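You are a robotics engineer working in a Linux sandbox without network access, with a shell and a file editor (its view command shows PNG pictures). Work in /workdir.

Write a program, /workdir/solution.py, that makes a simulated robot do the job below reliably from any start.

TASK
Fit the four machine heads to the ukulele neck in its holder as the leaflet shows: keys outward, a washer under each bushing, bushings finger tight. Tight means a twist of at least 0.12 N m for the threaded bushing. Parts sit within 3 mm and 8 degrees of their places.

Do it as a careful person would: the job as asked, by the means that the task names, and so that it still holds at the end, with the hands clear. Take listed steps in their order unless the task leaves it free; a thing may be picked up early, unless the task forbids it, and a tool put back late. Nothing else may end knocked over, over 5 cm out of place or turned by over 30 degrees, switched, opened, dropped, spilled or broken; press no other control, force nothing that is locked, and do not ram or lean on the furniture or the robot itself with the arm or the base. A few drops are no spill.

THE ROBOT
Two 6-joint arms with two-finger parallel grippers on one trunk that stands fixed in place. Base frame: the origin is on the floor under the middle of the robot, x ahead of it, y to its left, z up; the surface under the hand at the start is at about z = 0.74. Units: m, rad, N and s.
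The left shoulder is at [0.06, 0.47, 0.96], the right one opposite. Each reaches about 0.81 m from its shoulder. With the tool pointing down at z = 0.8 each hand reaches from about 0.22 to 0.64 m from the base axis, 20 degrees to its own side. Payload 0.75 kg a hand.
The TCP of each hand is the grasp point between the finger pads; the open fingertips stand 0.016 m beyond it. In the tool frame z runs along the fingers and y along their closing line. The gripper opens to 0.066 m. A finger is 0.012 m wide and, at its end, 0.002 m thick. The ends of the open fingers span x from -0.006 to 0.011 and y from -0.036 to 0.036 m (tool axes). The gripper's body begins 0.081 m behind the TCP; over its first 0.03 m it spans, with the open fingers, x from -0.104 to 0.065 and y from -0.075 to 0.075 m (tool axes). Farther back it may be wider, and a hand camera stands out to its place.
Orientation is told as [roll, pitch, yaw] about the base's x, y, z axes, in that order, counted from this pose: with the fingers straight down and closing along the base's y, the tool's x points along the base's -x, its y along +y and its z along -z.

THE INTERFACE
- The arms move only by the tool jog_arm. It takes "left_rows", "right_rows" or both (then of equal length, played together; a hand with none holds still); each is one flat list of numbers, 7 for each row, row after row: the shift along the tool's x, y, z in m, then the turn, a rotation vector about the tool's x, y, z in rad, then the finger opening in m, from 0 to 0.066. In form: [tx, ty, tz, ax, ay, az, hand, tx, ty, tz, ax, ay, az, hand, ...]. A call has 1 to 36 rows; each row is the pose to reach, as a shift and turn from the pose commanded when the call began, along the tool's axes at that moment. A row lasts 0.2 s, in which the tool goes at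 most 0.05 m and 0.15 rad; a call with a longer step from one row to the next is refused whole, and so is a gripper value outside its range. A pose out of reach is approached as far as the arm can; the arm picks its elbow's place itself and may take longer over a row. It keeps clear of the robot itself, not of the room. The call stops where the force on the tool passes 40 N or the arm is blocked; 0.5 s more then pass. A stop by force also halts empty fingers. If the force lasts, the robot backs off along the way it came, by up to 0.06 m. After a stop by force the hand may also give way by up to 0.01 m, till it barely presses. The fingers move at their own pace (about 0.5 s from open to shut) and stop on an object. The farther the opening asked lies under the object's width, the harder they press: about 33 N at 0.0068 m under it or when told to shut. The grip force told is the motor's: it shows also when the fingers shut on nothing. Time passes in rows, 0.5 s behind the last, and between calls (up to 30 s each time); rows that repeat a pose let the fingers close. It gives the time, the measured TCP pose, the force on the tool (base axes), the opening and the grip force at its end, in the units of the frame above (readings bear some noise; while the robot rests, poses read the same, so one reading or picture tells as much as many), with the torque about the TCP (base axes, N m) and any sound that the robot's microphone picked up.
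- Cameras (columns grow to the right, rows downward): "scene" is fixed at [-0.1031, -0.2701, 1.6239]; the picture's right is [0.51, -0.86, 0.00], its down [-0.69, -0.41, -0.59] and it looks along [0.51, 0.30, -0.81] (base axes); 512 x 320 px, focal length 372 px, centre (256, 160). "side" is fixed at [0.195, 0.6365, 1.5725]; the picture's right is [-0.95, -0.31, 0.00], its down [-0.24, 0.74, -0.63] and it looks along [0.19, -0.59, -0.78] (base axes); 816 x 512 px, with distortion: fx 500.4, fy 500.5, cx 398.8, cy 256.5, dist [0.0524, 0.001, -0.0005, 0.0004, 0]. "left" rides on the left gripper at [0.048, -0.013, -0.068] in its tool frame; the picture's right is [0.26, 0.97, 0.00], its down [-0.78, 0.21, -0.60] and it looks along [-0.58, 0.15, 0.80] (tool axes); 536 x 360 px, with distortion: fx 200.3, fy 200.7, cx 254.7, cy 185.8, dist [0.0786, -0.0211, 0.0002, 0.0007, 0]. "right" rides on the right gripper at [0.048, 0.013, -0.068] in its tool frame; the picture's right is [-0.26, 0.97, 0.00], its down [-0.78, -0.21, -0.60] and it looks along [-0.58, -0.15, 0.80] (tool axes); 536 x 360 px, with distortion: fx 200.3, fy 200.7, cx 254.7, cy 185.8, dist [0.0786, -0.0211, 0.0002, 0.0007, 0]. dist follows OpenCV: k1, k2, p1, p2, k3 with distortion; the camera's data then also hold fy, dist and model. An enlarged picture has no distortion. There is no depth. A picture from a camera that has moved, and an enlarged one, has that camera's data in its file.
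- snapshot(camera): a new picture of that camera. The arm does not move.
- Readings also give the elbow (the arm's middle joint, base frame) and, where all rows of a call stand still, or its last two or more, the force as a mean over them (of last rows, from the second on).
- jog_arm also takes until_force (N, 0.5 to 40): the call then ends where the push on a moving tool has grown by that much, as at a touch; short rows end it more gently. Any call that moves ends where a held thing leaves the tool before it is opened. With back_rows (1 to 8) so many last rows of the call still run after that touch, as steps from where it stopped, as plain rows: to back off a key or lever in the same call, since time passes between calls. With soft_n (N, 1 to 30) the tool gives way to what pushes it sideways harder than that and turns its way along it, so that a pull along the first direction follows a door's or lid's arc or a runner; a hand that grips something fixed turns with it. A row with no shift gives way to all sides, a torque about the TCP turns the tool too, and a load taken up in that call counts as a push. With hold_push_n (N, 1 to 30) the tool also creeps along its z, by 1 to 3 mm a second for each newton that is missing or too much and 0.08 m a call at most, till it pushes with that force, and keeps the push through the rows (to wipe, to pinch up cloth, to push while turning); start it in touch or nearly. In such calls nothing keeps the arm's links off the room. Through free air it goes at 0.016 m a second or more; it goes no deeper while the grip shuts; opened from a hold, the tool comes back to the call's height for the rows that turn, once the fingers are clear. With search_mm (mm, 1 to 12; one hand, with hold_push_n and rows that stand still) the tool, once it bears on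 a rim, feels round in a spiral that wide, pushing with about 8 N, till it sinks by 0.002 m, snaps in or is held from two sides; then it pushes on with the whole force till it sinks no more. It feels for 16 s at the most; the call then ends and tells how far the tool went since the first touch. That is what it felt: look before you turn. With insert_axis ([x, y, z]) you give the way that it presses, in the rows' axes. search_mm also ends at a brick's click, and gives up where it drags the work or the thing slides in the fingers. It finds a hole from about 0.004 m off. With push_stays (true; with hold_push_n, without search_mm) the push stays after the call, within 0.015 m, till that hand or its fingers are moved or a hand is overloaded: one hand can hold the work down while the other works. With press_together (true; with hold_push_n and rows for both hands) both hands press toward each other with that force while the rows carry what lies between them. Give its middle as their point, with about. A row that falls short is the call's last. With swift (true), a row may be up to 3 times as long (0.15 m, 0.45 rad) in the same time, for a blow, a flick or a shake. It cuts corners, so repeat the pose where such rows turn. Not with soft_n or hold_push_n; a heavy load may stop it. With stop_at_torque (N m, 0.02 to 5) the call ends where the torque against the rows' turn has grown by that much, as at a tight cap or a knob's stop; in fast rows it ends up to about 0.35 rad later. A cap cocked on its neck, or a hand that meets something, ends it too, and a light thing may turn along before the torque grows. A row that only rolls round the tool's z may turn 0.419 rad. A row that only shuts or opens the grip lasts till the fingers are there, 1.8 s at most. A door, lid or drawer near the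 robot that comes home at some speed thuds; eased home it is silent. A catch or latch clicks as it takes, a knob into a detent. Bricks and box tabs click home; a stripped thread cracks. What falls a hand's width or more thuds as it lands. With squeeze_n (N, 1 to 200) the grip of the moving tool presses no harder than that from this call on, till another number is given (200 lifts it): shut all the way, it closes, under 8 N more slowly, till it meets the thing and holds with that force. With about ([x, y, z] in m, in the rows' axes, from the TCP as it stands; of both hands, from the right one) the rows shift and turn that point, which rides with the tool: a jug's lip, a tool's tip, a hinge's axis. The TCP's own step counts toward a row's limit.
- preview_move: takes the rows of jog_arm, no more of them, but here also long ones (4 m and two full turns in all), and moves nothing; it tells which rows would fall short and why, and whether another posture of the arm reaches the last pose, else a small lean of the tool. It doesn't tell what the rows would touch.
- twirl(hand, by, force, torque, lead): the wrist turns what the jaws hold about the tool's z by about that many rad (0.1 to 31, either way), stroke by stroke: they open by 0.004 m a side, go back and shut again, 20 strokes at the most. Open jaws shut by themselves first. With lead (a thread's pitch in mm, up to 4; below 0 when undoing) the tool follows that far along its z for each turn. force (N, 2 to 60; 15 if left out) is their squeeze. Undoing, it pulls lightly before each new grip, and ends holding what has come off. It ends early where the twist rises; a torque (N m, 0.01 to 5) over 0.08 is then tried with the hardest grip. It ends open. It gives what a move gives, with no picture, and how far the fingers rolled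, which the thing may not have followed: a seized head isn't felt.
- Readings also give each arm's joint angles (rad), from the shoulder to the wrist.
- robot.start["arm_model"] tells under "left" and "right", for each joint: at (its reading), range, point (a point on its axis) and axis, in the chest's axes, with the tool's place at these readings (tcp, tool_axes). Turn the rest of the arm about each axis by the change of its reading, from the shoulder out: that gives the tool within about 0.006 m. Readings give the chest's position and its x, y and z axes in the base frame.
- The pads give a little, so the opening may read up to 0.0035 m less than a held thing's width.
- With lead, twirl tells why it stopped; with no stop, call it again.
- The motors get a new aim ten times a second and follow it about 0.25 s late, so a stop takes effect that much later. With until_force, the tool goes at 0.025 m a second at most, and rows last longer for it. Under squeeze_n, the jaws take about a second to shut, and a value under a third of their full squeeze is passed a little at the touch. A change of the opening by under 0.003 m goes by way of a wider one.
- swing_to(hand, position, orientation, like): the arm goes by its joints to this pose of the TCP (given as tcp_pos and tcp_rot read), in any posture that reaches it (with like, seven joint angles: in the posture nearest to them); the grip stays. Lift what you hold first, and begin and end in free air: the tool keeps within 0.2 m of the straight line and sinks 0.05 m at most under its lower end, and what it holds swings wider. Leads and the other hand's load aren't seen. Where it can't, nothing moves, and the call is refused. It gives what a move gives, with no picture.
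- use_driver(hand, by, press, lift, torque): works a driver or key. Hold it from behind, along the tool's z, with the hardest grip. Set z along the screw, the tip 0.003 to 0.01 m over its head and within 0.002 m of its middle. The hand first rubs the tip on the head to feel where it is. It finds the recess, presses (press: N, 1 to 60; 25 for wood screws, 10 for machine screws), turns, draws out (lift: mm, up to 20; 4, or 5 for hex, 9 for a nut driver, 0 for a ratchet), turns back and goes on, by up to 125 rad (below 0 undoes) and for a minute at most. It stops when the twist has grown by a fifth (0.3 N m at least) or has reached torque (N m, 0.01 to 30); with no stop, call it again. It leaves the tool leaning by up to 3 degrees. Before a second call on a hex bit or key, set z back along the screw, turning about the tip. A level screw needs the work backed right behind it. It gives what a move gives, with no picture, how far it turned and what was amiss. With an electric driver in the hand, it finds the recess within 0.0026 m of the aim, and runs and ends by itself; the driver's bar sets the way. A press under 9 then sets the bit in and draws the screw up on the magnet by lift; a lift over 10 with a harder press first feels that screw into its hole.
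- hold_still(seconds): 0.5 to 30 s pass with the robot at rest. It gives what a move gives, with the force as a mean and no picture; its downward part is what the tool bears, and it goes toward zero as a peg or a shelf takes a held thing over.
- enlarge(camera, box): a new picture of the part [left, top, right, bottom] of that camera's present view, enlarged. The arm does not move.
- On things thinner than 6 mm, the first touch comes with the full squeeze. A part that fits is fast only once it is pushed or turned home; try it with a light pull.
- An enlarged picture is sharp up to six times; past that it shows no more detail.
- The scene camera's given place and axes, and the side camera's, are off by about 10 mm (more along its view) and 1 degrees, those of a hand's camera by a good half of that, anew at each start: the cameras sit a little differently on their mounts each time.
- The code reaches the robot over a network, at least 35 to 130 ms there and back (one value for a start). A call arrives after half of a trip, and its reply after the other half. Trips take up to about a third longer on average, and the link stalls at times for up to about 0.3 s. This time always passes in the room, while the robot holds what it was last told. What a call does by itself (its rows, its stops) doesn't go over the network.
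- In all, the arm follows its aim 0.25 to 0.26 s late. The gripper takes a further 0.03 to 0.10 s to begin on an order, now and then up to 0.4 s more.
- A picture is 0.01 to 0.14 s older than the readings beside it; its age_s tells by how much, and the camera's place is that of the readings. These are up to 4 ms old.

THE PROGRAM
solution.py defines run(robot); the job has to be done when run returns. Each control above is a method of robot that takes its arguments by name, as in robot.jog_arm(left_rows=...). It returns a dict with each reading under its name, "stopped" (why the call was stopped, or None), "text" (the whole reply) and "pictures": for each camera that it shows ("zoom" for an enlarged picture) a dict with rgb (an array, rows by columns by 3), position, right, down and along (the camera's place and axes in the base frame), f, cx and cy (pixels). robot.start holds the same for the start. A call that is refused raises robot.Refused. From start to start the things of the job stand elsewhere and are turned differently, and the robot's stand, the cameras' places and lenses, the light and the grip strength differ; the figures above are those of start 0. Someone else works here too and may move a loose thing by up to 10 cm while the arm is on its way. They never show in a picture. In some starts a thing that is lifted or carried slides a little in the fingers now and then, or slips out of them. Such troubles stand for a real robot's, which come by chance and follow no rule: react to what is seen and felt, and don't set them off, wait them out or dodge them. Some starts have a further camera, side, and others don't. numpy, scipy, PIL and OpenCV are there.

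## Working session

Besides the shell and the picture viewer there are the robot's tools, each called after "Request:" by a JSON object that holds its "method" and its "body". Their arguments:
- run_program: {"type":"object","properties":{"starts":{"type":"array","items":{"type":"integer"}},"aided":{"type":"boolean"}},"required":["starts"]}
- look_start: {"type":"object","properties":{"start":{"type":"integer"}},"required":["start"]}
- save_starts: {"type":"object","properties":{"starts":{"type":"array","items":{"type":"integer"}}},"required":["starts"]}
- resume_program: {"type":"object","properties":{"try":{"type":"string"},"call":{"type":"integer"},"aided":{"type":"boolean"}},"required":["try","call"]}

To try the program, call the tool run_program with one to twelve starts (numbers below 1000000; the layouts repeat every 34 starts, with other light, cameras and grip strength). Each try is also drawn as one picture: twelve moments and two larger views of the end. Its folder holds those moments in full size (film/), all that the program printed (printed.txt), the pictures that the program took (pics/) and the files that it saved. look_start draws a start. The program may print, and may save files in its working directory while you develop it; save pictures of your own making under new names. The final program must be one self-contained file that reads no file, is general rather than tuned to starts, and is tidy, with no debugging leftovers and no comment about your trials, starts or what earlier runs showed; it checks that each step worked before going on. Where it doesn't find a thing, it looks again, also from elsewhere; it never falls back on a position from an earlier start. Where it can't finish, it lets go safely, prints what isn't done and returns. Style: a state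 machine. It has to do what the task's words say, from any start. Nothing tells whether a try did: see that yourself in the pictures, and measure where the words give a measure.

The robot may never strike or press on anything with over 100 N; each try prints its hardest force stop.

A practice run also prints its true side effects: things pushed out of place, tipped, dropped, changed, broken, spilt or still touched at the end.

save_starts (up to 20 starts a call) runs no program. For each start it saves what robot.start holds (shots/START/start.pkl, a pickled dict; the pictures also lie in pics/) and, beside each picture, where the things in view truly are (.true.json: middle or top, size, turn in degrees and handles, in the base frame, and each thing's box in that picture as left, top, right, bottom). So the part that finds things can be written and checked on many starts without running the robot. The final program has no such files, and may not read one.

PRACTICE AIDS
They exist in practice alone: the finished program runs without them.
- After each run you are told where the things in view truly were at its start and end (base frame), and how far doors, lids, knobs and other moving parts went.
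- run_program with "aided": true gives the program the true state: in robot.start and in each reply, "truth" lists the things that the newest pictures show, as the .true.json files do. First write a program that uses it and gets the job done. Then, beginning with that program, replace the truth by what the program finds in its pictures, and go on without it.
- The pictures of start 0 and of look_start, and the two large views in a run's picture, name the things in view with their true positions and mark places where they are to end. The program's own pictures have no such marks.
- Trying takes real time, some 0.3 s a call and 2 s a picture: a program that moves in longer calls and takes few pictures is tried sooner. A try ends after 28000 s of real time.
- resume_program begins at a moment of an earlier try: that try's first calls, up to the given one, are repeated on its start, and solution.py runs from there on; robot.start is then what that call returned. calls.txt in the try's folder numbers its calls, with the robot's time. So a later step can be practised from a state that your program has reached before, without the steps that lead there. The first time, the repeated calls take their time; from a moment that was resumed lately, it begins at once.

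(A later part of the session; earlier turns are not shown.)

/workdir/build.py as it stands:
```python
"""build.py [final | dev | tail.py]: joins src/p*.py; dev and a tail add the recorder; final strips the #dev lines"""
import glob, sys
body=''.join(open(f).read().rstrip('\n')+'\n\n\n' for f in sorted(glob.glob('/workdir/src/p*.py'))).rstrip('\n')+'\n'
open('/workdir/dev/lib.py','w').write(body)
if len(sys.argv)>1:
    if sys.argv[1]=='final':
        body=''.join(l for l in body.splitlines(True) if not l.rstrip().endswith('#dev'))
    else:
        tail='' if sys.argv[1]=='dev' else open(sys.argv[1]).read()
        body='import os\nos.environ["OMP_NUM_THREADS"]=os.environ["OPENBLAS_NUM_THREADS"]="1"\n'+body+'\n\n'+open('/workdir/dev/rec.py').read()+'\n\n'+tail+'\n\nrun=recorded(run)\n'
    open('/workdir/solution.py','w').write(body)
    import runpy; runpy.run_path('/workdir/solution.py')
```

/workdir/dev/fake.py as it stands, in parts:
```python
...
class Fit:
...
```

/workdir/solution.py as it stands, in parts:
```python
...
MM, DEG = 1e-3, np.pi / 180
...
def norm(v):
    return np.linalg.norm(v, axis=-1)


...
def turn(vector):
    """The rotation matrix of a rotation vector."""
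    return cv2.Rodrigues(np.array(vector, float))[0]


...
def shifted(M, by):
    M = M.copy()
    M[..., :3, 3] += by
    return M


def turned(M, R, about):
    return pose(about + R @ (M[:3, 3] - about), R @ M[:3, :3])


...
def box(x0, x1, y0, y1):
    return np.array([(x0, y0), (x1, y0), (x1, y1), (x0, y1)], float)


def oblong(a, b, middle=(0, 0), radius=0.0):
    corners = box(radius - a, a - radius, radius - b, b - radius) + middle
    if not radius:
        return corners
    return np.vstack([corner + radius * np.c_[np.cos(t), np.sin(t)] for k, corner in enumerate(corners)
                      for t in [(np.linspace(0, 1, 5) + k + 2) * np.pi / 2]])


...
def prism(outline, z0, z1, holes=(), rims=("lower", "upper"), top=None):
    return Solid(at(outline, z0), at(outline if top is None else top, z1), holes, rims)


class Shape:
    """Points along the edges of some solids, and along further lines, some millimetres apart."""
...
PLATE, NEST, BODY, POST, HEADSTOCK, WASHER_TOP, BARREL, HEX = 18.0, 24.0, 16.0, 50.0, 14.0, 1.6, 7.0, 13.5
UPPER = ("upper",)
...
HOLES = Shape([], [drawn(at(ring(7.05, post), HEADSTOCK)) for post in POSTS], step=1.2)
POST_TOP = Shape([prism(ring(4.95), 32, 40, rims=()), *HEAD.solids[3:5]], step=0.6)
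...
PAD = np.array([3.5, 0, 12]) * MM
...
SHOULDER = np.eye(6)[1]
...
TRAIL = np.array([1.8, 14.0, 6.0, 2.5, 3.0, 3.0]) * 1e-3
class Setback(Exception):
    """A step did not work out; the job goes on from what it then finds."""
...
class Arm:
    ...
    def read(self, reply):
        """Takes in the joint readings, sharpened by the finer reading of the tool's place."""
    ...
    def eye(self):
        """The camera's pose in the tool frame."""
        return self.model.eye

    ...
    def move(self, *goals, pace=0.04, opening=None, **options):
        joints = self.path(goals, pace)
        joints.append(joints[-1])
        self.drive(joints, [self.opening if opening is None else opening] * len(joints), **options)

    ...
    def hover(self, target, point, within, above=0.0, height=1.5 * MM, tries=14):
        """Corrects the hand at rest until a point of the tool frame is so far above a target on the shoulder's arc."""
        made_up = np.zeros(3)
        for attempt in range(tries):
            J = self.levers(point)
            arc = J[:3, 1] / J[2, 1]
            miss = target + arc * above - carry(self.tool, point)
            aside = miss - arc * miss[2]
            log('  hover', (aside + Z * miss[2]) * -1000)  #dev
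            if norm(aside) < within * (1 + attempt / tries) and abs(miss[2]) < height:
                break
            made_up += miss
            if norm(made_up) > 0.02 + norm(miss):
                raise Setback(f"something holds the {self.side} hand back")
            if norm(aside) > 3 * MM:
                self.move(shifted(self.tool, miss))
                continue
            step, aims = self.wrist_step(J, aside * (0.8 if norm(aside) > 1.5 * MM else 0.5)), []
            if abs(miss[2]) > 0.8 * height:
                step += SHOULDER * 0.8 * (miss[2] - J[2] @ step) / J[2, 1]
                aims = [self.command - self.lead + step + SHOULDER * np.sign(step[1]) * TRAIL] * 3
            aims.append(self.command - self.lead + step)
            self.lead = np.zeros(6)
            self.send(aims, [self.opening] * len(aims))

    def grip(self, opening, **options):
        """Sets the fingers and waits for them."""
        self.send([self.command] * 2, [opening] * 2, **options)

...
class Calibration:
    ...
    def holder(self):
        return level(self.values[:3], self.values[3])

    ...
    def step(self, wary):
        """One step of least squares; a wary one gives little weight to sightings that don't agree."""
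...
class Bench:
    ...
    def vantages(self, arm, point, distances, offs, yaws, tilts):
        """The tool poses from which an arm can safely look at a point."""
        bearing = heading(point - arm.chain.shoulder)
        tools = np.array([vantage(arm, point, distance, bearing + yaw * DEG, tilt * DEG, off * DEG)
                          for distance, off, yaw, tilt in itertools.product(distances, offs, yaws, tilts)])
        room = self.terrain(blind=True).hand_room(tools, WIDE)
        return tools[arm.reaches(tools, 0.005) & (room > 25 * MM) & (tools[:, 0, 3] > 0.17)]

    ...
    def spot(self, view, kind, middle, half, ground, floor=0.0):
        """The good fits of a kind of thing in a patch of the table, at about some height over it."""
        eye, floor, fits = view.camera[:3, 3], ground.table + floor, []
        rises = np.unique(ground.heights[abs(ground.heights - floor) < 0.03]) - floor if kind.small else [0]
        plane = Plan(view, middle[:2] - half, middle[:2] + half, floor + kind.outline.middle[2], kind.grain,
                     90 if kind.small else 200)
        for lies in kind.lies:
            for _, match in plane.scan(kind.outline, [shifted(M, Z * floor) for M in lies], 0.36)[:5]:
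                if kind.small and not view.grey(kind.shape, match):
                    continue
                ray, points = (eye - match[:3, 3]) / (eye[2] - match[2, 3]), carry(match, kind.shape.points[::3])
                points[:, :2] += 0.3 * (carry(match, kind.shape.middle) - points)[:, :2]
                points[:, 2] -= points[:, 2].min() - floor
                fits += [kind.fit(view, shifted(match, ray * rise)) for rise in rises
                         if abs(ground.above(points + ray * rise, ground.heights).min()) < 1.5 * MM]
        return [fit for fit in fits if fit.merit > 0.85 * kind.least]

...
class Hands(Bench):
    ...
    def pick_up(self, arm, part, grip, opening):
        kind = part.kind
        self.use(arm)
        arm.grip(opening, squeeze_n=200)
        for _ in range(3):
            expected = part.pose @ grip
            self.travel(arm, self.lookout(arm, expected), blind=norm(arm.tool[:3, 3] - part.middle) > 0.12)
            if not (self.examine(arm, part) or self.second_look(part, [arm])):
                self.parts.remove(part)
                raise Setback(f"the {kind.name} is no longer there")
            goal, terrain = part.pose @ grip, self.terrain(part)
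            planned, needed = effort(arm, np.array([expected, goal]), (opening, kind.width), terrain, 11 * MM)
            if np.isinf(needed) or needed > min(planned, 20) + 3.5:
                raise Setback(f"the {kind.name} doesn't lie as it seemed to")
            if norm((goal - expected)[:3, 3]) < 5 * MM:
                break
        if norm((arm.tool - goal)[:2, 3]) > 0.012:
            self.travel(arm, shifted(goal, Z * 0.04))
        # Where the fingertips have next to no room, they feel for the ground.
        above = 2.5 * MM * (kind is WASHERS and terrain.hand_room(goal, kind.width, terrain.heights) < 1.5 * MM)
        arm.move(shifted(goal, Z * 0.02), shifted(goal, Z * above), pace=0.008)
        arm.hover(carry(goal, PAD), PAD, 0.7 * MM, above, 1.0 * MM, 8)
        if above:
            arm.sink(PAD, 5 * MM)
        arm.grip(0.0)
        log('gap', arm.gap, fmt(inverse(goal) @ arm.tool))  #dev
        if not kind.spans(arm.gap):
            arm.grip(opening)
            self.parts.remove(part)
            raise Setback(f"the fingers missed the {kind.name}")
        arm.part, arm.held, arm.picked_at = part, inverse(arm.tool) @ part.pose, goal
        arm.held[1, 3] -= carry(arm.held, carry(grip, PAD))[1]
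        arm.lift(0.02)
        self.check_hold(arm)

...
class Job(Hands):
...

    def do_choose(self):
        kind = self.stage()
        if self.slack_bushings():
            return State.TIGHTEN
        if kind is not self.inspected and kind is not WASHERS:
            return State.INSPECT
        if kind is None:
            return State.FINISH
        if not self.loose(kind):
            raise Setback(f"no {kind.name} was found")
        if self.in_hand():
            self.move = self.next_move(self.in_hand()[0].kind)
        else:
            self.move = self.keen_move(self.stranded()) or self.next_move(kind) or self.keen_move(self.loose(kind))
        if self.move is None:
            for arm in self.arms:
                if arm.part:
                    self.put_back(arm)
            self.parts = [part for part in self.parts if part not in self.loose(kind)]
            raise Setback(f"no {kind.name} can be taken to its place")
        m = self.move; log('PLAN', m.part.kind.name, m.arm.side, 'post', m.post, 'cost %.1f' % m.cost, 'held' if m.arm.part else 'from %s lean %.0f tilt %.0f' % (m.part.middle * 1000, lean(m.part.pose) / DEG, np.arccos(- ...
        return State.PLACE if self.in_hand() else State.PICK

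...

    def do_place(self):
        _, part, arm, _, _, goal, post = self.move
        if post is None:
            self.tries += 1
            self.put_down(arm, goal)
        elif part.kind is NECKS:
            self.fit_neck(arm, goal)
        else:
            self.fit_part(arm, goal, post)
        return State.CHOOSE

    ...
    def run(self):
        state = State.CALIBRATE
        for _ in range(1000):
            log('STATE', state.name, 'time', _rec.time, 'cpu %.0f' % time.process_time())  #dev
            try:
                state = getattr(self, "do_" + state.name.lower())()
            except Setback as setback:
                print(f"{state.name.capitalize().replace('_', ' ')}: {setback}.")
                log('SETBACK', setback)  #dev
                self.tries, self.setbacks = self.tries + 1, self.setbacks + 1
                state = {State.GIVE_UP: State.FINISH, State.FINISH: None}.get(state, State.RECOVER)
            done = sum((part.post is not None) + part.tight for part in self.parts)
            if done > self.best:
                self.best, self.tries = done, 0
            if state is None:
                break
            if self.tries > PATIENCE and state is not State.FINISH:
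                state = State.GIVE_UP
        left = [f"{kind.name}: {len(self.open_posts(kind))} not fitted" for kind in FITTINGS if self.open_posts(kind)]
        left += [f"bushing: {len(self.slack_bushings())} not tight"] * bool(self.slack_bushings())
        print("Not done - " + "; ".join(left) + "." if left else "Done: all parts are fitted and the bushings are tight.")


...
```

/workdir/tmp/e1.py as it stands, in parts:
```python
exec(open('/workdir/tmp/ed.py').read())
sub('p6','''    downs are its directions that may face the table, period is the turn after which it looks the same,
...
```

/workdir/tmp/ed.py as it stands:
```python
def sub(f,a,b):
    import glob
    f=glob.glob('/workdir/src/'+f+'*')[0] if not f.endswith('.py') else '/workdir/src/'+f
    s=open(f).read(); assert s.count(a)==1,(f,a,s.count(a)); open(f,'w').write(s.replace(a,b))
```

```bash
cd /workdir; grep -l "Traceback" runs/*/log.txt; grep -h -A0 "Error" runs/*/log.txt | sort | uniq -c; cat src/p1_geometry.py src/p2_shapes.py; sed -n 75,170p src/p5_bench.py; sed -n 250,320p src/p8_job.py
```

```text
runs/008_start3/log.txt
runs/008_start4/log.txt
runs/014_start12/log.txt
runs/014_start5/log.txt
runs/018_start0/log.txt
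runs/020_start0/log.txt
runs/023_start0/log.txt
runs/025_start0/log.txt
runs/028_start16/log.txt
runs/029_start15/log.txt
runs/029_start16/log.txt
runs/029_start2/log.txt
runs/029_start3/log.txt
runs/029_start4/log.txt
runs/029_start40/log.txt
runs/029_start43/log.txt
runs/029_start53/log.txt
runs/033_start14/log.txt
      8 --
      8 KeyError: 'time'
      1 ValueError: max() iterable argument is empty
"""Fits four machine heads, the neck, four washers and four bushings together in the holder."""
import collections
import contextlib
import enum
import functools
import itertools
import re

import cv2
import numpy as np

# ---------------------------------------------------------------------------------------------
# Geometry. A pose is a 4 x 4 matrix; lengths are in metres and angles in radians.
# ---------------------------------------------------------------------------------------------

MM, DEG = 1e-3, np.pi / 180
X, Y, Z = np.eye(3)


def unit(v):
    v = np.asarray(v, float)
    return v / (np.linalg.norm(v, axis=-1, keepdims=True) + 1e-12)


def norm(v):
    return np.linalg.norm(v, axis=-1)


def wrap(angle, period=2 * np.pi):
    return (angle + period / 2) % period - period / 2


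def turn(vector):
    """The rotation matrix of a rotation vector."""
    return cv2.Rodrigues(np.array(vector, float))[0]


def turn_vector(R):
    """The rotation vector of a rotation matrix."""
    w = np.array([R[2, 1] - R[1, 2], R[0, 2] - R[2, 0], R[1, 0] - R[0, 1]]) / 2
    sine, cosine = np.sqrt(w @ w), (np.trace(R) - 1) / 2
    if cosine < -0.99:
        return cv2.Rodrigues(np.ascontiguousarray(R))[0].ravel()
    return w * (np.arctan2(sine, cosine) / sine if sine > 1e-9 else 1.0)


def swing(a, b):
    """The shortest rotation that takes direction a to direction b."""
    axis = np.cross(a, b)
    return turn(unit(axis) * np.arctan2(norm(axis), np.dot(a, b)))


def pose(p=(0, 0, 0), R=np.eye(3)):
    M = np.eye(4)
    M[:3, :3], M[:3, 3] = R, p
    return M


def squared(p, axes):
    """The pose with three axes that were told with few digits."""
    u, _, v = np.linalg.svd(np.transpose(axes))
    return pose(p, u @ v)


def level(p, yaw):
    return pose(p, turn(Z * yaw))


def inverse(M):
    return pose(-M[:3, :3].T @ M[:3, 3], M[:3, :3].T)


def carry(M, points):
    return np.asarray(points) @ M[:3, :3].T + M[:3, 3]


def nudge(x):
    """The pose of six numbers: a shift and a rotation vector."""
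    return pose(x[:3], turn(x[3:]))


def six(M):
    return np.concatenate([M[:3, 3], turn_vector(M[:3, :3])])


def shifted(M, by):
    M = M.copy()
    M[..., :3, 3] += by
    return M


def turned(M, R, about):
    return pose(about + R @ (M[:3, 3] - about), R @ M[:3, :3])


def heading(v):
    return np.arctan2(v[1], v[0])


def lean(M):
    """The angle between a pose's z axis and the vertical."""
    return np.arccos(np.clip(M[2, 2], -1, 1))


# ---------------------------------------------------------------------------------------------
# Shapes: sets of edges that can be looked for in a picture. Outlines are given in millimetres.
# ---------------------------------------------------------------------------------------------


def ring(radius, middle=(0, 0), corners=24):
    angles = np.arange(corners) * 2 * np.pi / corners
    return np.c_[np.cos(angles), np.sin(angles)] * radius * (1 + (4 / corners ** 2) * (corners > 6)) + middle


def box(x0, x1, y0, y1):
    return np.array([(x0, y0), (x1, y0), (x1, y1), (x0, y1)], float)


def oblong(a, b, middle=(0, 0), radius=0.0):
    corners = box(radius - a, a - radius, radius - b, b - radius) + middle
    if not radius:
        return corners
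    return np.vstack([corner + radius * np.c_[np.cos(t), np.sin(t)] for k, corner in enumerate(corners)
                      for t in [(np.linspace(0, 1, 5) + k + 2) * np.pi / 2]])


def mirrored(half):
    """The outline of a thing that is the same on both sides of its x axis."""
    half = np.array(half, float)
    return np.vstack([half * [1, -1], half[::-1][half[::-1, 1] > 0]])


def at(outline, z):
    return np.c_[outline, np.broadcast_to(z, len(outline))] * MM


def drawn(points, closed=True):
    """Edges that are seen from anywhere above: start, end, both faces' normals and smoothness."""
    edges = np.c_[points, np.roll(points, -1, 0), np.tile([0, 0, 1, 0, 0, 1, 0], (len(points), 1))]
    return edges if closed else edges[:-1]


class Solid:
    """A convex body between two outlines, with holes through it and the rims that show."""

    def __init__(self, lower, upper, holes=(), rims=("lower", "upper")):
        self.lower, self.upper, self.holes, self.rims = lower, upper, holes, rims
        self.corners = np.vstack([lower, upper])
        self.sides = unit(np.cross(np.roll(lower, -1, 0) - lower, upper - lower) * 1e6)
        spokes = upper - upper.mean(0)
        self.top = unit(np.cross(spokes, np.roll(spokes, -1, 0)).sum(0) * 1e6)
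        self.normals = np.vstack([self.sides, self.top, -self.top])
        self.offsets = (self.normals @ self.corners.T).max(1)

    def edges(self, hollow=False):
        sides, one = -self.sides if hollow else self.sides, np.ones((len(self.lower), 1))
        edges = [np.c_[rim, np.roll(rim, -1, 0), sides, one * face, 0 * one]
                 for name, rim, face in (("lower", self.lower, -self.top), ("upper", self.upper, self.top))
                 if name in self.rims]
        if not hollow:
            before = np.roll(sides, 1, 0)
            edges.append(np.c_[self.lower, self.upper, sides, before, (sides * before).sum(1) > 0.85])
        return np.vstack(edges + [hole.edges(True) for hole in self.holes])

    def span(self, points, eye):
        along = (eye - points) @ self.normals.T
        share = (self.offsets - points @ self.normals.T) / np.where(abs(along) < 1e-12, 1e-12, along)
        return np.where(along < 0, share, -9).max(1), np.where(along >= 0, share, 9).min(1)

    def hides(self, points, eye):
        enter, leave = self.span(points, eye)
        enter = np.maximum(enter, 0)
        hidden = (enter + 1e-3 < leave) & (enter < 1)
        for hole in self.holes:
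            first, last = hole.span(points, eye)
            hidden &= (first > enter + 1e-3) | (last < leave - 1e-3)
        return hidden


def hidden_by(solids, points, eye):
    hidden = np.zeros(len(points), bool)
    for solid in solids:
        hidden |= solid.hides(points, eye)
    return hidden


def prism(outline, z0, z1, holes=(), rims=("lower", "upper"), top=None):
    return Solid(at(outline, z0), at(outline if top is None else top, z1), holes, rims)


class Shape:
    """Points along the edges of some solids, and along further lines, some millimetres apart."""

    def __init__(self, solids, lines=(), step=1.5):
        self.solids, self.step, self.cache = solids, step * MM, {}
        edges = np.vstack([solid.edges() for solid in solids] + list(lines))
        runs = edges[:, 3:6] - edges[:, :3]
        counts = np.maximum(1, np.round(norm(runs) / self.step)).astype(int)
        index = np.repeat(np.arange(len(edges)), counts)
        share = np.concatenate([(np.arange(n) + 0.5) / n for n in counts])
        self.points = edges[index, :3] + runs[index] * share[:, None]
        self.tangents, self.lengths = unit(runs[index]), (norm(runs) / counts)[index]
        self.faces, self.smooth = edges[index, 6:12].reshape(-1, 2, 3), edges[index, 12] > 0
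        self.corners = np.vstack([edges[:, :3], edges[:, 3:6]])
        self.middle = (self.corners.min(0) + self.corners.max(0)) / 2
        self.size = norm(self.corners - self.middle).max()

    def seen(self, eye):
        """The indices of the points that show from a place in the shape's frame."""
        facing = np.einsum("nij,nj->ni", self.faces, eye - self.points) > 0
        index = np.flatnonzero(np.where(self.smooth, facing.sum(1) == 1, facing.any(1)))
        lifted = self.points[index] + 0.15 * MM * unit(self.faces[index].sum(1))
        return index[~hidden_by(self.solids, lifted, eye)]

    def sketch(self, eye, count=110):
        """Some of the seen points, spread evenly over the picture; near places share one answer."""
        key = tuple(np.round(unit(eye - self.middle) * 8))
        if key not in self.cache:
            index = self.seen(self.middle + unit(key) * norm(eye - self.middle))
            flat = (self.points[index] @ swing(Z, unit(key)))[:, :2]
            index = index[np.sort(np.unique(np.round(flat / self.step), axis=0, return_index=True)[1])]
            self.cache[key] = index[np.linspace(0, len(index) - 1, min(count, len(index))).astype(int)]
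        return self.cache[key]
    line = min(routes, key=lambda pair: pair[0])[1]
    across = [line[0]]
    for M, after in zip(line[1:-1], line[2:]):
        step = six(inverse(across[-1]) @ after)
        if norm(step[:3]) > 0.04 or norm(step[3:]) > 0.115:
            across.append(M)
    return [line[0], *across, line[-1], line[-1], goal]


def vantage(arm, point, distance, yaw, tilt, off=22 * DEG):
    """The tool pose whose camera has the point at that distance, that far off the fingers' line."""
    R, eye = attitude(yaw, tilt), arm.eye[:3, 3]
    sight = unit([-np.sin(off), -eye[1] / 0.12, np.cos(off)])
    return pose(point - R @ (eye + distance * sight), R)


def varied(arm, tools, count):
    """The most central of some tool poses, and then those that differ most, in a handy order."""
    if not len(tools):
        return []
    traits = np.c_[tools[:, :3, 3] * 8, tools[:, :3, 2] * 3, [arm.twist(M) * 0.6 for M in tools]]
    chosen = [norm(traits - traits.mean(0)).argmin()]
    while len(chosen) < min(count, len(tools)):
        chosen.append(norm(traits[:, None] - traits[chosen]).min(1).argmax())
    return list(tools[chosen[:1] + sorted(chosen[1:], key=lambda i: traits[i, -1])])


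class Calibration:
    """Finds both arms' errors and the holder's pose from sightings of the holder and of the fingers."""

    def __init__(self, arms, holder):
        self.arms, self.sightings, self.pads = arms, ([], []), ([], [])
        self.spread = np.r_[0.05, 0.05, 4 * MM, 0.3, Model.SPREAD, Model.SPREAD]
        self.first = np.r_[holder[:3, 3], heading(holder[:, 0]), 0 * self.spread[4:]]
        self.values, self.own = self.first, np.arange(4, len(self.first)).reshape(2, -1)

    @property
    def holder(self):
        return level(self.values[:3], self.values[3])

    def model(self, k, values):
        return Model(self.arms[k].chain, self.arms[k].mount, values[self.own[k]])

    def add(self, arm, view, fit):
        k, axes = self.arms.index(arm), np.kron(np.eye(2), view.camera[:3, :3])
        doubt = np.linalg.inv(axes.T @ fit.information @ axes + np.eye(6))
        doubt += np.diag([0.1 * MM] * 3 + [0.04 * DEG] * 3) ** 2
        whiten = np.linalg.inv(np.linalg.cholesky(doubt))
        self.sightings[k].append((arm.q.copy(), inverse(view.camera) @ fit.pose, whiten))
        self.improve()

    def add_fingers(self, arm, views):
        """Fits the open fingers in the arm's views, which all show them from the same place."""
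        for view in views:
            view.camera, view.blockers = arm.eye, []
        fit = Fit(views, Shape(hand_solids(arm.gap)[::2], step=0.7), np.eye(4), [2 * MM] * 3 + [0.2 * DEG] * 3,
                  [3, 3, 2.5, 2, 1.5, 1, 0.7, 0.5, 0.4])
        log('fingers', round(fit.quality, 2), round(fit.length, 2), (carry(fit.pose, PAD) - PAD) * 1000)  #dev
        if fit.quality > 0.35:
            self.pads[self.arms.index(arm)].append(carry(inverse(arm.eye) @ fit.pose, PAD))
            self.improve()

    def misses(self, k, values):
        model, holder, misses = self.model(k, values), level(values[:3], values[3]), []
        for q, seen, whiten in self.sightings[k]:
            expected = inverse(model.forward(q)[0] @ model.eye) @ holder
            misses.append(whiten @ np.r_[(expected - seen)[:3, 3], turn_vector(expected[:3, :3] @ seen[:3, :3].T)])
        misses += [np.r_[(carry(model.eye, pad) - PAD) / (0.1 * MM), 0, 0, 0] for pad in self.pads[k]]
        return np.reshape(misses, (-1, 6))

    def improve(self):
        for wary in (False, False, True):
            self.step(wary)
        for k, arm in enumerate(self.arms):
            arm.model = self.model(k, self.values)

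    def step(self, wary):
        """One step of least squares; a wary one gives little weight to sightings that don't agree."""
        H = np.diag(1 / self.spread ** 2)
        g = H @ (self.values - self.first)
        for k in range(2):
            misses = self.misses(k, self.values)
            J = np.zeros((misses.size, len(H)))
            for i in (0, 1, 2, 3, *self.own[k]):
                J[:, i] = (self.misses(k, self.values + 1e-6 * np.eye(len(H))[i]) - misses).ravel() / 1e-6
            weighted = J.T / np.repeat(1 + wary * (misses ** 2).sum(1) / 36, 6)
            H, g = H + weighted @ J, g + weighted @ misses.ravel()
        self.values = self.values - np.linalg.solve(H, g)

    def sight_neck(self, watcher, guess):
        """The neck's pose, as a camera sees it over the holder, or None."""
        view = watcher.look(np.vstack([carry(guess, NECK.solids[0].corners), carry(self.holder, HOLDER.solids[1].corners)]))
        view.blockers.append((hand_solids(watcher.other.gap) + PALM, watcher.other.tool))
        by_holes = [Fit([view], HOLES, shifted(guess, Z * height * MM), [3 * MM] * 3 + [0.5 * DEG] * 3, [5, 4, 3, 2, 1.5, 1]).pose
                    for height in (0, 7, 14, -5)]
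        neck = best_fit(view, NECK, [guess, *by_holes], 1, [2 * MM] * 3 + [1 * DEG] * 3, [2, 1.5, 1, 0.7, 0.7])
        view.blockers += [(NECK.solids, neck.pose)] + self.assembly(self.fitted(NECKS))
        holder = Fit([view], HOLDER, self.holder, [1.5 * MM] * 3 + [0.3 * DEG] * 3, [3, 2, 1.5, 1, 0.7, 0.7])
        seen = self.holder @ inverse(holder.pose) @ neck.pose
        log('neck %.2f holder %.2f' % (neck.merit, holder.merit), 'off', fmt(inverse(self.seat(NECKS, 0)) @ seen), 'from guess', fmt(inverse(guess) @ seen)); snap('neck', view, (NECK, neck.pose), (HOLDER, holder.pose))  #dev
        return seen if min(neck.merit, holder.merit) > 0.3 else None

    def judge_neck(self, watcher, part):
        """Looks whether the neck sits right, and notes it. Tells if it is seen over the holder at all."""
        seat = self.seat(NECKS, 0)
        seen = self.sight_neck(watcher, seat)
        if seen is not None:
            offset = (seen - seat)[:3, 3]
            sits = norm(offset[:2]) < 4 * MM and offset[2] < 2.8 * MM and lean(seen) < 2 * DEG
            part.pose, part.post = (seat, 0) if sits else (seen, None)
        return seen is not None

    def fit_neck(self, arm, goal):
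        watcher, entry = arm.other, NECKS.entry
        self.carry_over(arm, goal, entry + 0.025)
        self.bring(arm, goal, entry + 0.01)
        self.check_hold(arm)
        self.watch_neck(watcher)

        def height_seen():
            seen = self.sight_neck(watcher, arm.load)
            if seen is None or not arm.holds:
                raise Setback("the neck isn't seen in the fingers over the holder")
            arm.held = inverse(arm.tool) @ seen
            return arm.load[2, 3] - goal[2, 3]

        def lower(height, hover):
            """Takes the neck to a height over its seat, and returns by how much it is seen to stay above that."""
            self.bring(arm, goal, height, 0.004, learn=float(height > entry))
            if hover and arm.load[2, 3] - goal[2, 3] < height + 5 * MM:
                arm.hover(goal[:3, 3] + Z * height, arm.held[:3, 3], 0.6 * MM)
            return height_seen() - height

        height_seen()
        for height, hover in ((entry + 5 * MM, True), (entry + 4 * MM, True), (entry - 6 * MM, False), (12 * MM, True)):
            if lower(height, hover) > 5 * MM and height < entry:
                raise Setback("the neck catches on the posts")
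        for _ in range(4):
            lower(11 * MM, True)
            arm.hover(goal[:3, 3] + Z * 7.5 * MM, arm.held[:3, 3], 0.5 * MM, 3 * MM)
            arm.sink(arm.held[:3, 3], 12 * MM)
            if height_seen() < 4.5 * MM:
                break
        else:
            raise Setback("the neck catches on the heads")
        part = self.let_go(arm)
        self.judge_neck(watcher, part)
        if part.post is None:
            raise Setback("the neck doesn't sit right")

    # Screwing

    def room_to_turn(self, part):
        """The arm, the middle yaw and the tilt with which strokes of a sixth of a turn are easiest."""
        tilts, yaws = np.arange(-10, 56, 5) * DEG, np.arange(0, 360, 10) * DEG
        tools = np.array([[spanner(self.seat(BUSHINGS, part.post)[:3, 3], yaw, tilt) for yaw in yaws] for tilt in tilts])
        terrain = self.terrain(*(other for other in self.parts if other.kind.small and other.post == part.post))
        costs = np.array([effort(arm, tools, (LOOSE, BUSHINGS.width), terrain, 3 * MM) for arm in self.arms])
        costs = sum(np.roll(costs if abs(k) < 4 else np.minimum(costs, 20), k, axis=2) for k in range(-4, 5))
```

```bash
cd /workdir; for r in 033_start14 029_start15 029_start40 028_start16 025_start0; do echo == $r; grep -A30 Traceback runs/$r/log.txt | tail -7 | cut -c1-200; done
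```

```text
== 033_start14
  File "solution.py", line 710, in drive
    self.send(aims, openings, **options)
    ~~~~~~~~~^^^^^^^^^^^^^^^^^^^^^^^^^^^
  File "solution.py", line 733, in send
    raise Setback(reply["stopped"] or f"the {self.side} arm fell short")
<run_path>.Setback: the right arm fell short
[182] end; real 496 cpu 106
== 029_start15
    try: f(_rec)
         ~^^^^^^
  File "solution.py", line 1495, in run
    P=P[~seen]; log('tile',point,arm.side,round(v.f),seen.sum(),len(P),robot.last['time'])
                                                                       ~~~~~~~~~~^^^^^^^^
KeyError: 'time'
[44] end; real 82 cpu 9
== 029_start40
    try: f(_rec)
         ~^^^^^^
  File "solution.py", line 1495, in run
    P=P[~seen]; log('tile',point,arm.side,round(v.f),seen.sum(),len(P),robot.last['time'])
                                                                       ~~~~~~~~~~^^^^^^^^
KeyError: 'time'
[45] end; real 87 cpu 9
== 028_start16
    ~~~~~~~~^^^^^^^^^^^^^^^^^^^^^^^^^^^^^^^^^^^^^^^^^^^^^^^^^^^^^^^^^^^^^^^^^^^^^^^^^^^^^^^^^^^^^
  File "solution.py", line 719, in move
    joints = self.path(goals, pace)
  File "solution.py", line 714, in path
    raise Setback(f"the way is out of the {self.side} arm's reach")
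<run_path>.Setback: the way is out of the left arm's reach
[7] end; real 8 cpu 1
== 025_start0
           ~~~~~~~~~~~~^^
Refused: row 6 steps farther than a row can; nothing moved
[2] end; real 2 cpu 0
```

```bash
cd /workdir; cat > tmp/e2.py <<'E'
exec(open('/workdir/tmp/ed.py').read())
sub('p4','''        made_up = np.zeros(3)
''','''        made_up, kick, rise = np.zeros(3), SHOULDER * TRAIL, 0.0
''')
sub('p4','''                step += SHOULDER * 0.8 * (miss[2] - J[2] @ step) / J[2, 1]
                aims = [self.command - self.lead + step + SHOULDER * np.sign(step[1]) * TRAIL] * 3
''','''                # The shoulder is sent past its aim to overcome its friction; less far each time it overshoots.
                kick, rise = kick * (0.75 if miss[2] * rise < 0 else 1), miss[2]
                step += SHOULDER * 0.8 * (rise - J[2] @ step) / J[2, 1]
                aims = [self.command - self.lead + step + np.sign(step[1]) * kick] * 3
''')
sub('p7','''points[:, :2] += 0.3 * (carry''','''points[:, :2] += 0.45 * (carry''')
sub('p8','''PAD, 0.7 * MM, above, 1.0 * MM, 8)''','''PAD, 0.7 * MM, above, 1.0 * MM, 10)''')
sub('p8','''            arm.grip(opening)
            self.parts.remove(part)
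            raise Setback(f"the fingers missed''','''            self.parts.remove(part)
            if 0.5 * MM < arm.gap < 3 * MM:
                # A washer caught by its faces is tipped, so that it falls flat and isn't left on its edge.
                arm.move(shifted(arm.tool @ turned(np.eye(4), turn(X * 14 * DEG), PAD), Z * 6 * MM), pace=0.005)
            arm.grip(opening)
            raise Setback(f"the fingers missed''')
sub('p8','''            except Setback as setback:
                print(''','''            except (Setback, ValueError) as setback:
                print(''')
E
python3 tmp/e2.py; python3 build.py final; awk 'length>124 {print FILENAME":"FNR": "length": "$0}' solution.py; wc solution.py; grep -n "log(\|snap(\|_rec\|#dev\|time\.\|fmt(" solution.py; python3 -m pyflakes solution.py; python3 -m pycodestyle --max-line-length=125 solution.py | head; grep -n "^\s*#\|\"\"\"" solution.py | grep -iv "^.*# ----" | cut -c1-170 | wc -l
```

```text
solution.py:235: 125:     return Shape([prism(oblong(52, 40.5), PLATE, NEST, pockets), prism(box(-70.3, 74.5, -79.5, 79.5), 0, PLATE, rims=UPPER)],
solution.py:1408: 135:             tools = self.vantages(arm, part.middle, (0.2 if part.kind.small else 0.3,), (16,), range(-120, 121, 15), range(-25, 41, 5))
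solution.py:1563: 137:         slides = sorted(itertools.product((0, -4, 4), (0, 4, 8, -4), (0, -15, 15, -35, 35)), key=lambda s: norm(s * np.array([4, 4, 1])))
solution.py:1598: 128:             top = Fit([view], POST_TOP, guess, [1 * MM, 1 * MM, 0.1 * MM] + [0.1 * DEG] * 3, [3, 2.5, 2, 1.5, 1, 0.7, 0.5, 0.4])
solution.py:1770: 130:         by_holes = [Fit([view], HOLES, shifted(guess, Z * height * MM), [3 * MM] * 3 + [0.5 * DEG] * 3, [5, 4, 3, 2, 1.5, 1]).pose
  2119  13168 107135 solution.py
342:        return cv2.GaussianBlur(np.log(self.rgb.astype(np.float32) + 12), (0, 0), blur)
368:        colours = np.log(sample(self.rgb, self.pixels(points)[None])[0] + 12.0)
2057:    def do_recover(self):
164
python3.13: No module named pyflakes
python3.13: No module named pycodestyle
```

```bash
cd /workdir; grep -n "^\s*#" solution.py | grep -v "# ----" | cut -c1-170; cat > tmp/unused.py <<'E'
import ast,re,collections
s=open('/workdir/solution.py').read(); t=ast.parse(s)
words=collections.Counter(re.findall(r'[A-Za-z_]\w*',s))
for n in ast.walk(t):
    if isinstance(n,(ast.FunctionDef,ast.ClassDef)) and words[n.name]<2 and not n.name.startswith(('do_','__')): print('def',n.name)
    if isinstance(n,ast.FunctionDef):
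        st={x.id for x in ast.walk(n) if isinstance(x,ast.Name) and isinstance(x.ctx,ast.Store)}|{a.arg for a in n.args.args}
        ld={x.id for x in ast.walk(n) if isinstance(x,ast.Name) and isinstance(x.ctx,ast.Load)}
        if st-ld-{'_','self'}: print(n.name,st-ld-{'_','self'})
for n in t.body:
    if isinstance(n,ast.Assign):
        for x in ast.walk(n):
            if isinstance(x,ast.Name) and isinstance(x.ctx,ast.Store) and words[x.id]<2: print('const',x.id)
st=collections.Counter(x.attr for x in ast.walk(t) if isinstance(x,ast.Attribute) and isinstance(x.ctx,ast.Store))
ld=collections.Counter(x.attr for x in ast.walk(t) if isinstance(x,ast.Attribute) and isinstance(x.ctx,ast.Load))
print([a for a in st if not ld[a]])
for m in ('collections','contextlib','enum','functools','itertools','re'): print(m,len(re.findall(r'\b'+m+r'\.',s)),end='; ')
E
python3 tmp/unused.py
```

```text
13:# Geometry. A pose is a 4 x 4 matrix; lengths are in metres and angles in radians.
106:# Shapes: sets of edges that can be looked for in a picture. Outlines are given in millimetres.
226:# Each thing's origin lies on its underside; the holder's and the neck's amid the four posts.
305:# The point between the pads' ends that hovering steers, in the tool frame.
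307:# The gripper's rail, its two cameras and the wrist, in the tool frame.
310:# The platform that carries the arms, in the base frame.
315:# Vision
426:        # The merit also counts the quality among the edges of the direction that matches worst.
516:                # The edges along the main direction and those across it have to match both.
535:# Arms
542:# The length of the upper arm and of the forearm, and the least slope that the shoulder allows the former.
544:# How far friction makes each joint trail its command.
708:        # An arm at rest creeps, so both are read.
822:                # The shoulder is sent past its aim to overcome its friction; less far each time it overshoots.
859:# The room that the hands move in
1022:# Parts, and the choice of grasps that gets them to their places
1221:# The bench: both arms, and what is known of the things on it
1225:# Half the size of the patch of table that one picture is searched in.
1227:# The corners of the part of the table that things may be put down on, from the holder that is screwed to it.
1284:    # Finding the holder and the leaflet, and calibrating the arms on the holder
1348:    # Finding the loose things
1524:# Handling: what one hand does with one part
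1527:# For turning a bushing: the squeeze, the opening between strokes, and the opening that shows
1528:# that the hexagon has stood still and forced the fingers apart, which takes over 0.2 N m.
1552:    # Looking
1629:    # Picking up and putting down
1657:        # Where the fingertips have next to no room, they feel for the ground.
1667:                # A washer caught by its faces is tipped, so that it falls flat and isn't left on its edge.
1714:    # Fitting
1738:            # It is let go well centred, for the bushing to pass through, with the fingertips just clear.
1826:    # Screwing
1889:# The job, as a state machine
1893:# So many setbacks and regrasps may follow one another without a part getting fitted.
1928:            # A part that lies askew at a post has to be taken off before any other goes there.
2062:            # Fingers that lose their part down in the work may shut on something else.
[]
collections 1; contextlib 1; enum 1; functools 2; itertools 7; re 1; 
```

```bash
cd /workdir; cat > tmp/e3.py <<'E'
exec(open('/workdir/tmp/ed.py').read())
sub('p2b','''    return Shape([prism(oblong(52, 40.5), PLATE, NEST, pockets), prism(box(-70.3, 74.5, -79.5, 79.5), 0, PLATE, rims=UPPER)],
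''','''    return Shape([prism(oblong(52, 40.5), PLATE, NEST, pockets),
                  prism(box(-70.3, 74.5, -79.5, 79.5), 0, PLATE, rims=UPPER)],
''')
sub('p7','''            tools = self.vantages(arm, part.middle, (0.2 if part.kind.small else 0.3,), (16,), range(-120, 121, 15), range(-25, 41, 5))
''','''            tools = self.vantages(arm, part.middle, (0.2 if part.kind.small else 0.3,), (16,),
                                  range(-120, 121, 15), range(-25, 41, 5))
''')
sub('p8','''        slides = sorted(itertools.product((0, -4, 4), (0, 4, 8, -4), (0, -15, 15, -35, 35)), key=lambda s: norm(s * np.array([4, 4, 1])))
''','''        slides = sorted(itertools.product((0, -4, 4), (0, 4, 8, -4), (0, -15, 15, -35, 35)),
                        key=lambda slide: norm(slide * np.array([4, 4, 1])))
''')
sub('p8','''            top = Fit([view], POST_TOP, guess, [1 * MM, 1 * MM, 0.1 * MM] + [0.1 * DEG] * 3, [3, 2.5, 2, 1.5, 1, 0.7, 0.5, 0.4])
''','''            top = Fit([view], POST_TOP, guess, [1 * MM, 1 * MM, 0.1 * MM] + [0.1 * DEG] * 3,
                      [3, 2.5, 2, 1.5, 1, 0.7, 0.5, 0.4])
''')
sub('p8','''        by_holes = [Fit([view], HOLES, shifted(guess, Z * height * MM), [3 * MM] * 3 + [0.5 * DEG] * 3, [5, 4, 3, 2, 1.5, 1]).pose
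                    for height in (0, 7, 14, -5)]
''','''        by_holes = [Fit([view], HOLES, shifted(guess, Z * height * MM), [3 * MM] * 3 + [0.5 * DEG] * 3,
                        [5, 4, 3, 2, 1.5, 1]).pose for height in (0, 7, 14, -5)]
''')
sub('p1','''"""Fits four machine heads, the neck, four washers and four bushings together in the holder."""
''','''"""Fits four machine heads, the neck, four washers and four bushings together in the holder.

The arms are first calibrated on the holder. Things are found by fitting the edges of their shapes to the pictures
of the hands' cameras. The state machine, Job, is at the end of the file.
"""
''')
sub('p8','''    def do_choose(self):
''','''    def do_choose(self):
        """Chooses the next step, in the leaflet's order."""
''')
sub('p8','''    def do_place(self):
''','''    def do_place(self):
        """Fits the held part, or puts it down to be gripped anew."""
''')
E
python3 tmp/e3.py; python3 build.py final; awk 'length>124' solution.py | wc -l; python3 build.py >/dev/null; (python3 dev/fake.py 0 3 | tail -4 &  python3 dev/fake.py -d 5 7 12 | tail -8; wait) 2>&1 | cut -c1-200; grep -c "#dev" solution.py
```

```text
0
   sh 1.061 wp 0.38 calls 918 pics 202 sim 1559 cpu 25 fitted 13 tight 4 relays 0 maxcost 4.2 spanner [('r', '20'), ('l', '14'), ('r', '14'), ('l', '5')] hits {}
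== 3 
Done: all parts are fitted and the bushings are tight.
   sh 1.092 wp 0.32 calls 967 pics 210 sim 1663 cpu 33 fitted 13 tight 4 relays 2 maxcost 16.0 spanner [('l', '14'), ('l', '10'), ('l', '5'), ('l', '0')] hits {}
== 7 
Done: all parts are fitted and the bushings are tight.
   sh 1.105 wp 0.45 calls 1003 pics 220 sim 1657 cpu 35 fitted 13 tight 4 relays 4 maxcost 6.7 spanner [('l', '5'), ('l', '0'), ('l', '0'), ('l', '0')] hits {}
== 12 
Place: the machine head doesn't sit right.
Place: the washer has turned in the fingers.
Done: all parts are fitted and the bushings are tight.
   sh 1.137 wp 0.30 calls 1037 pics 227 sim 1724 cpu 36 fitted 13 tight 4 relays 5 maxcost 9.4 spanner [('l', '10'), ('l', '5'), ('l', '5'), ('l', '0')] hits {}
0
```

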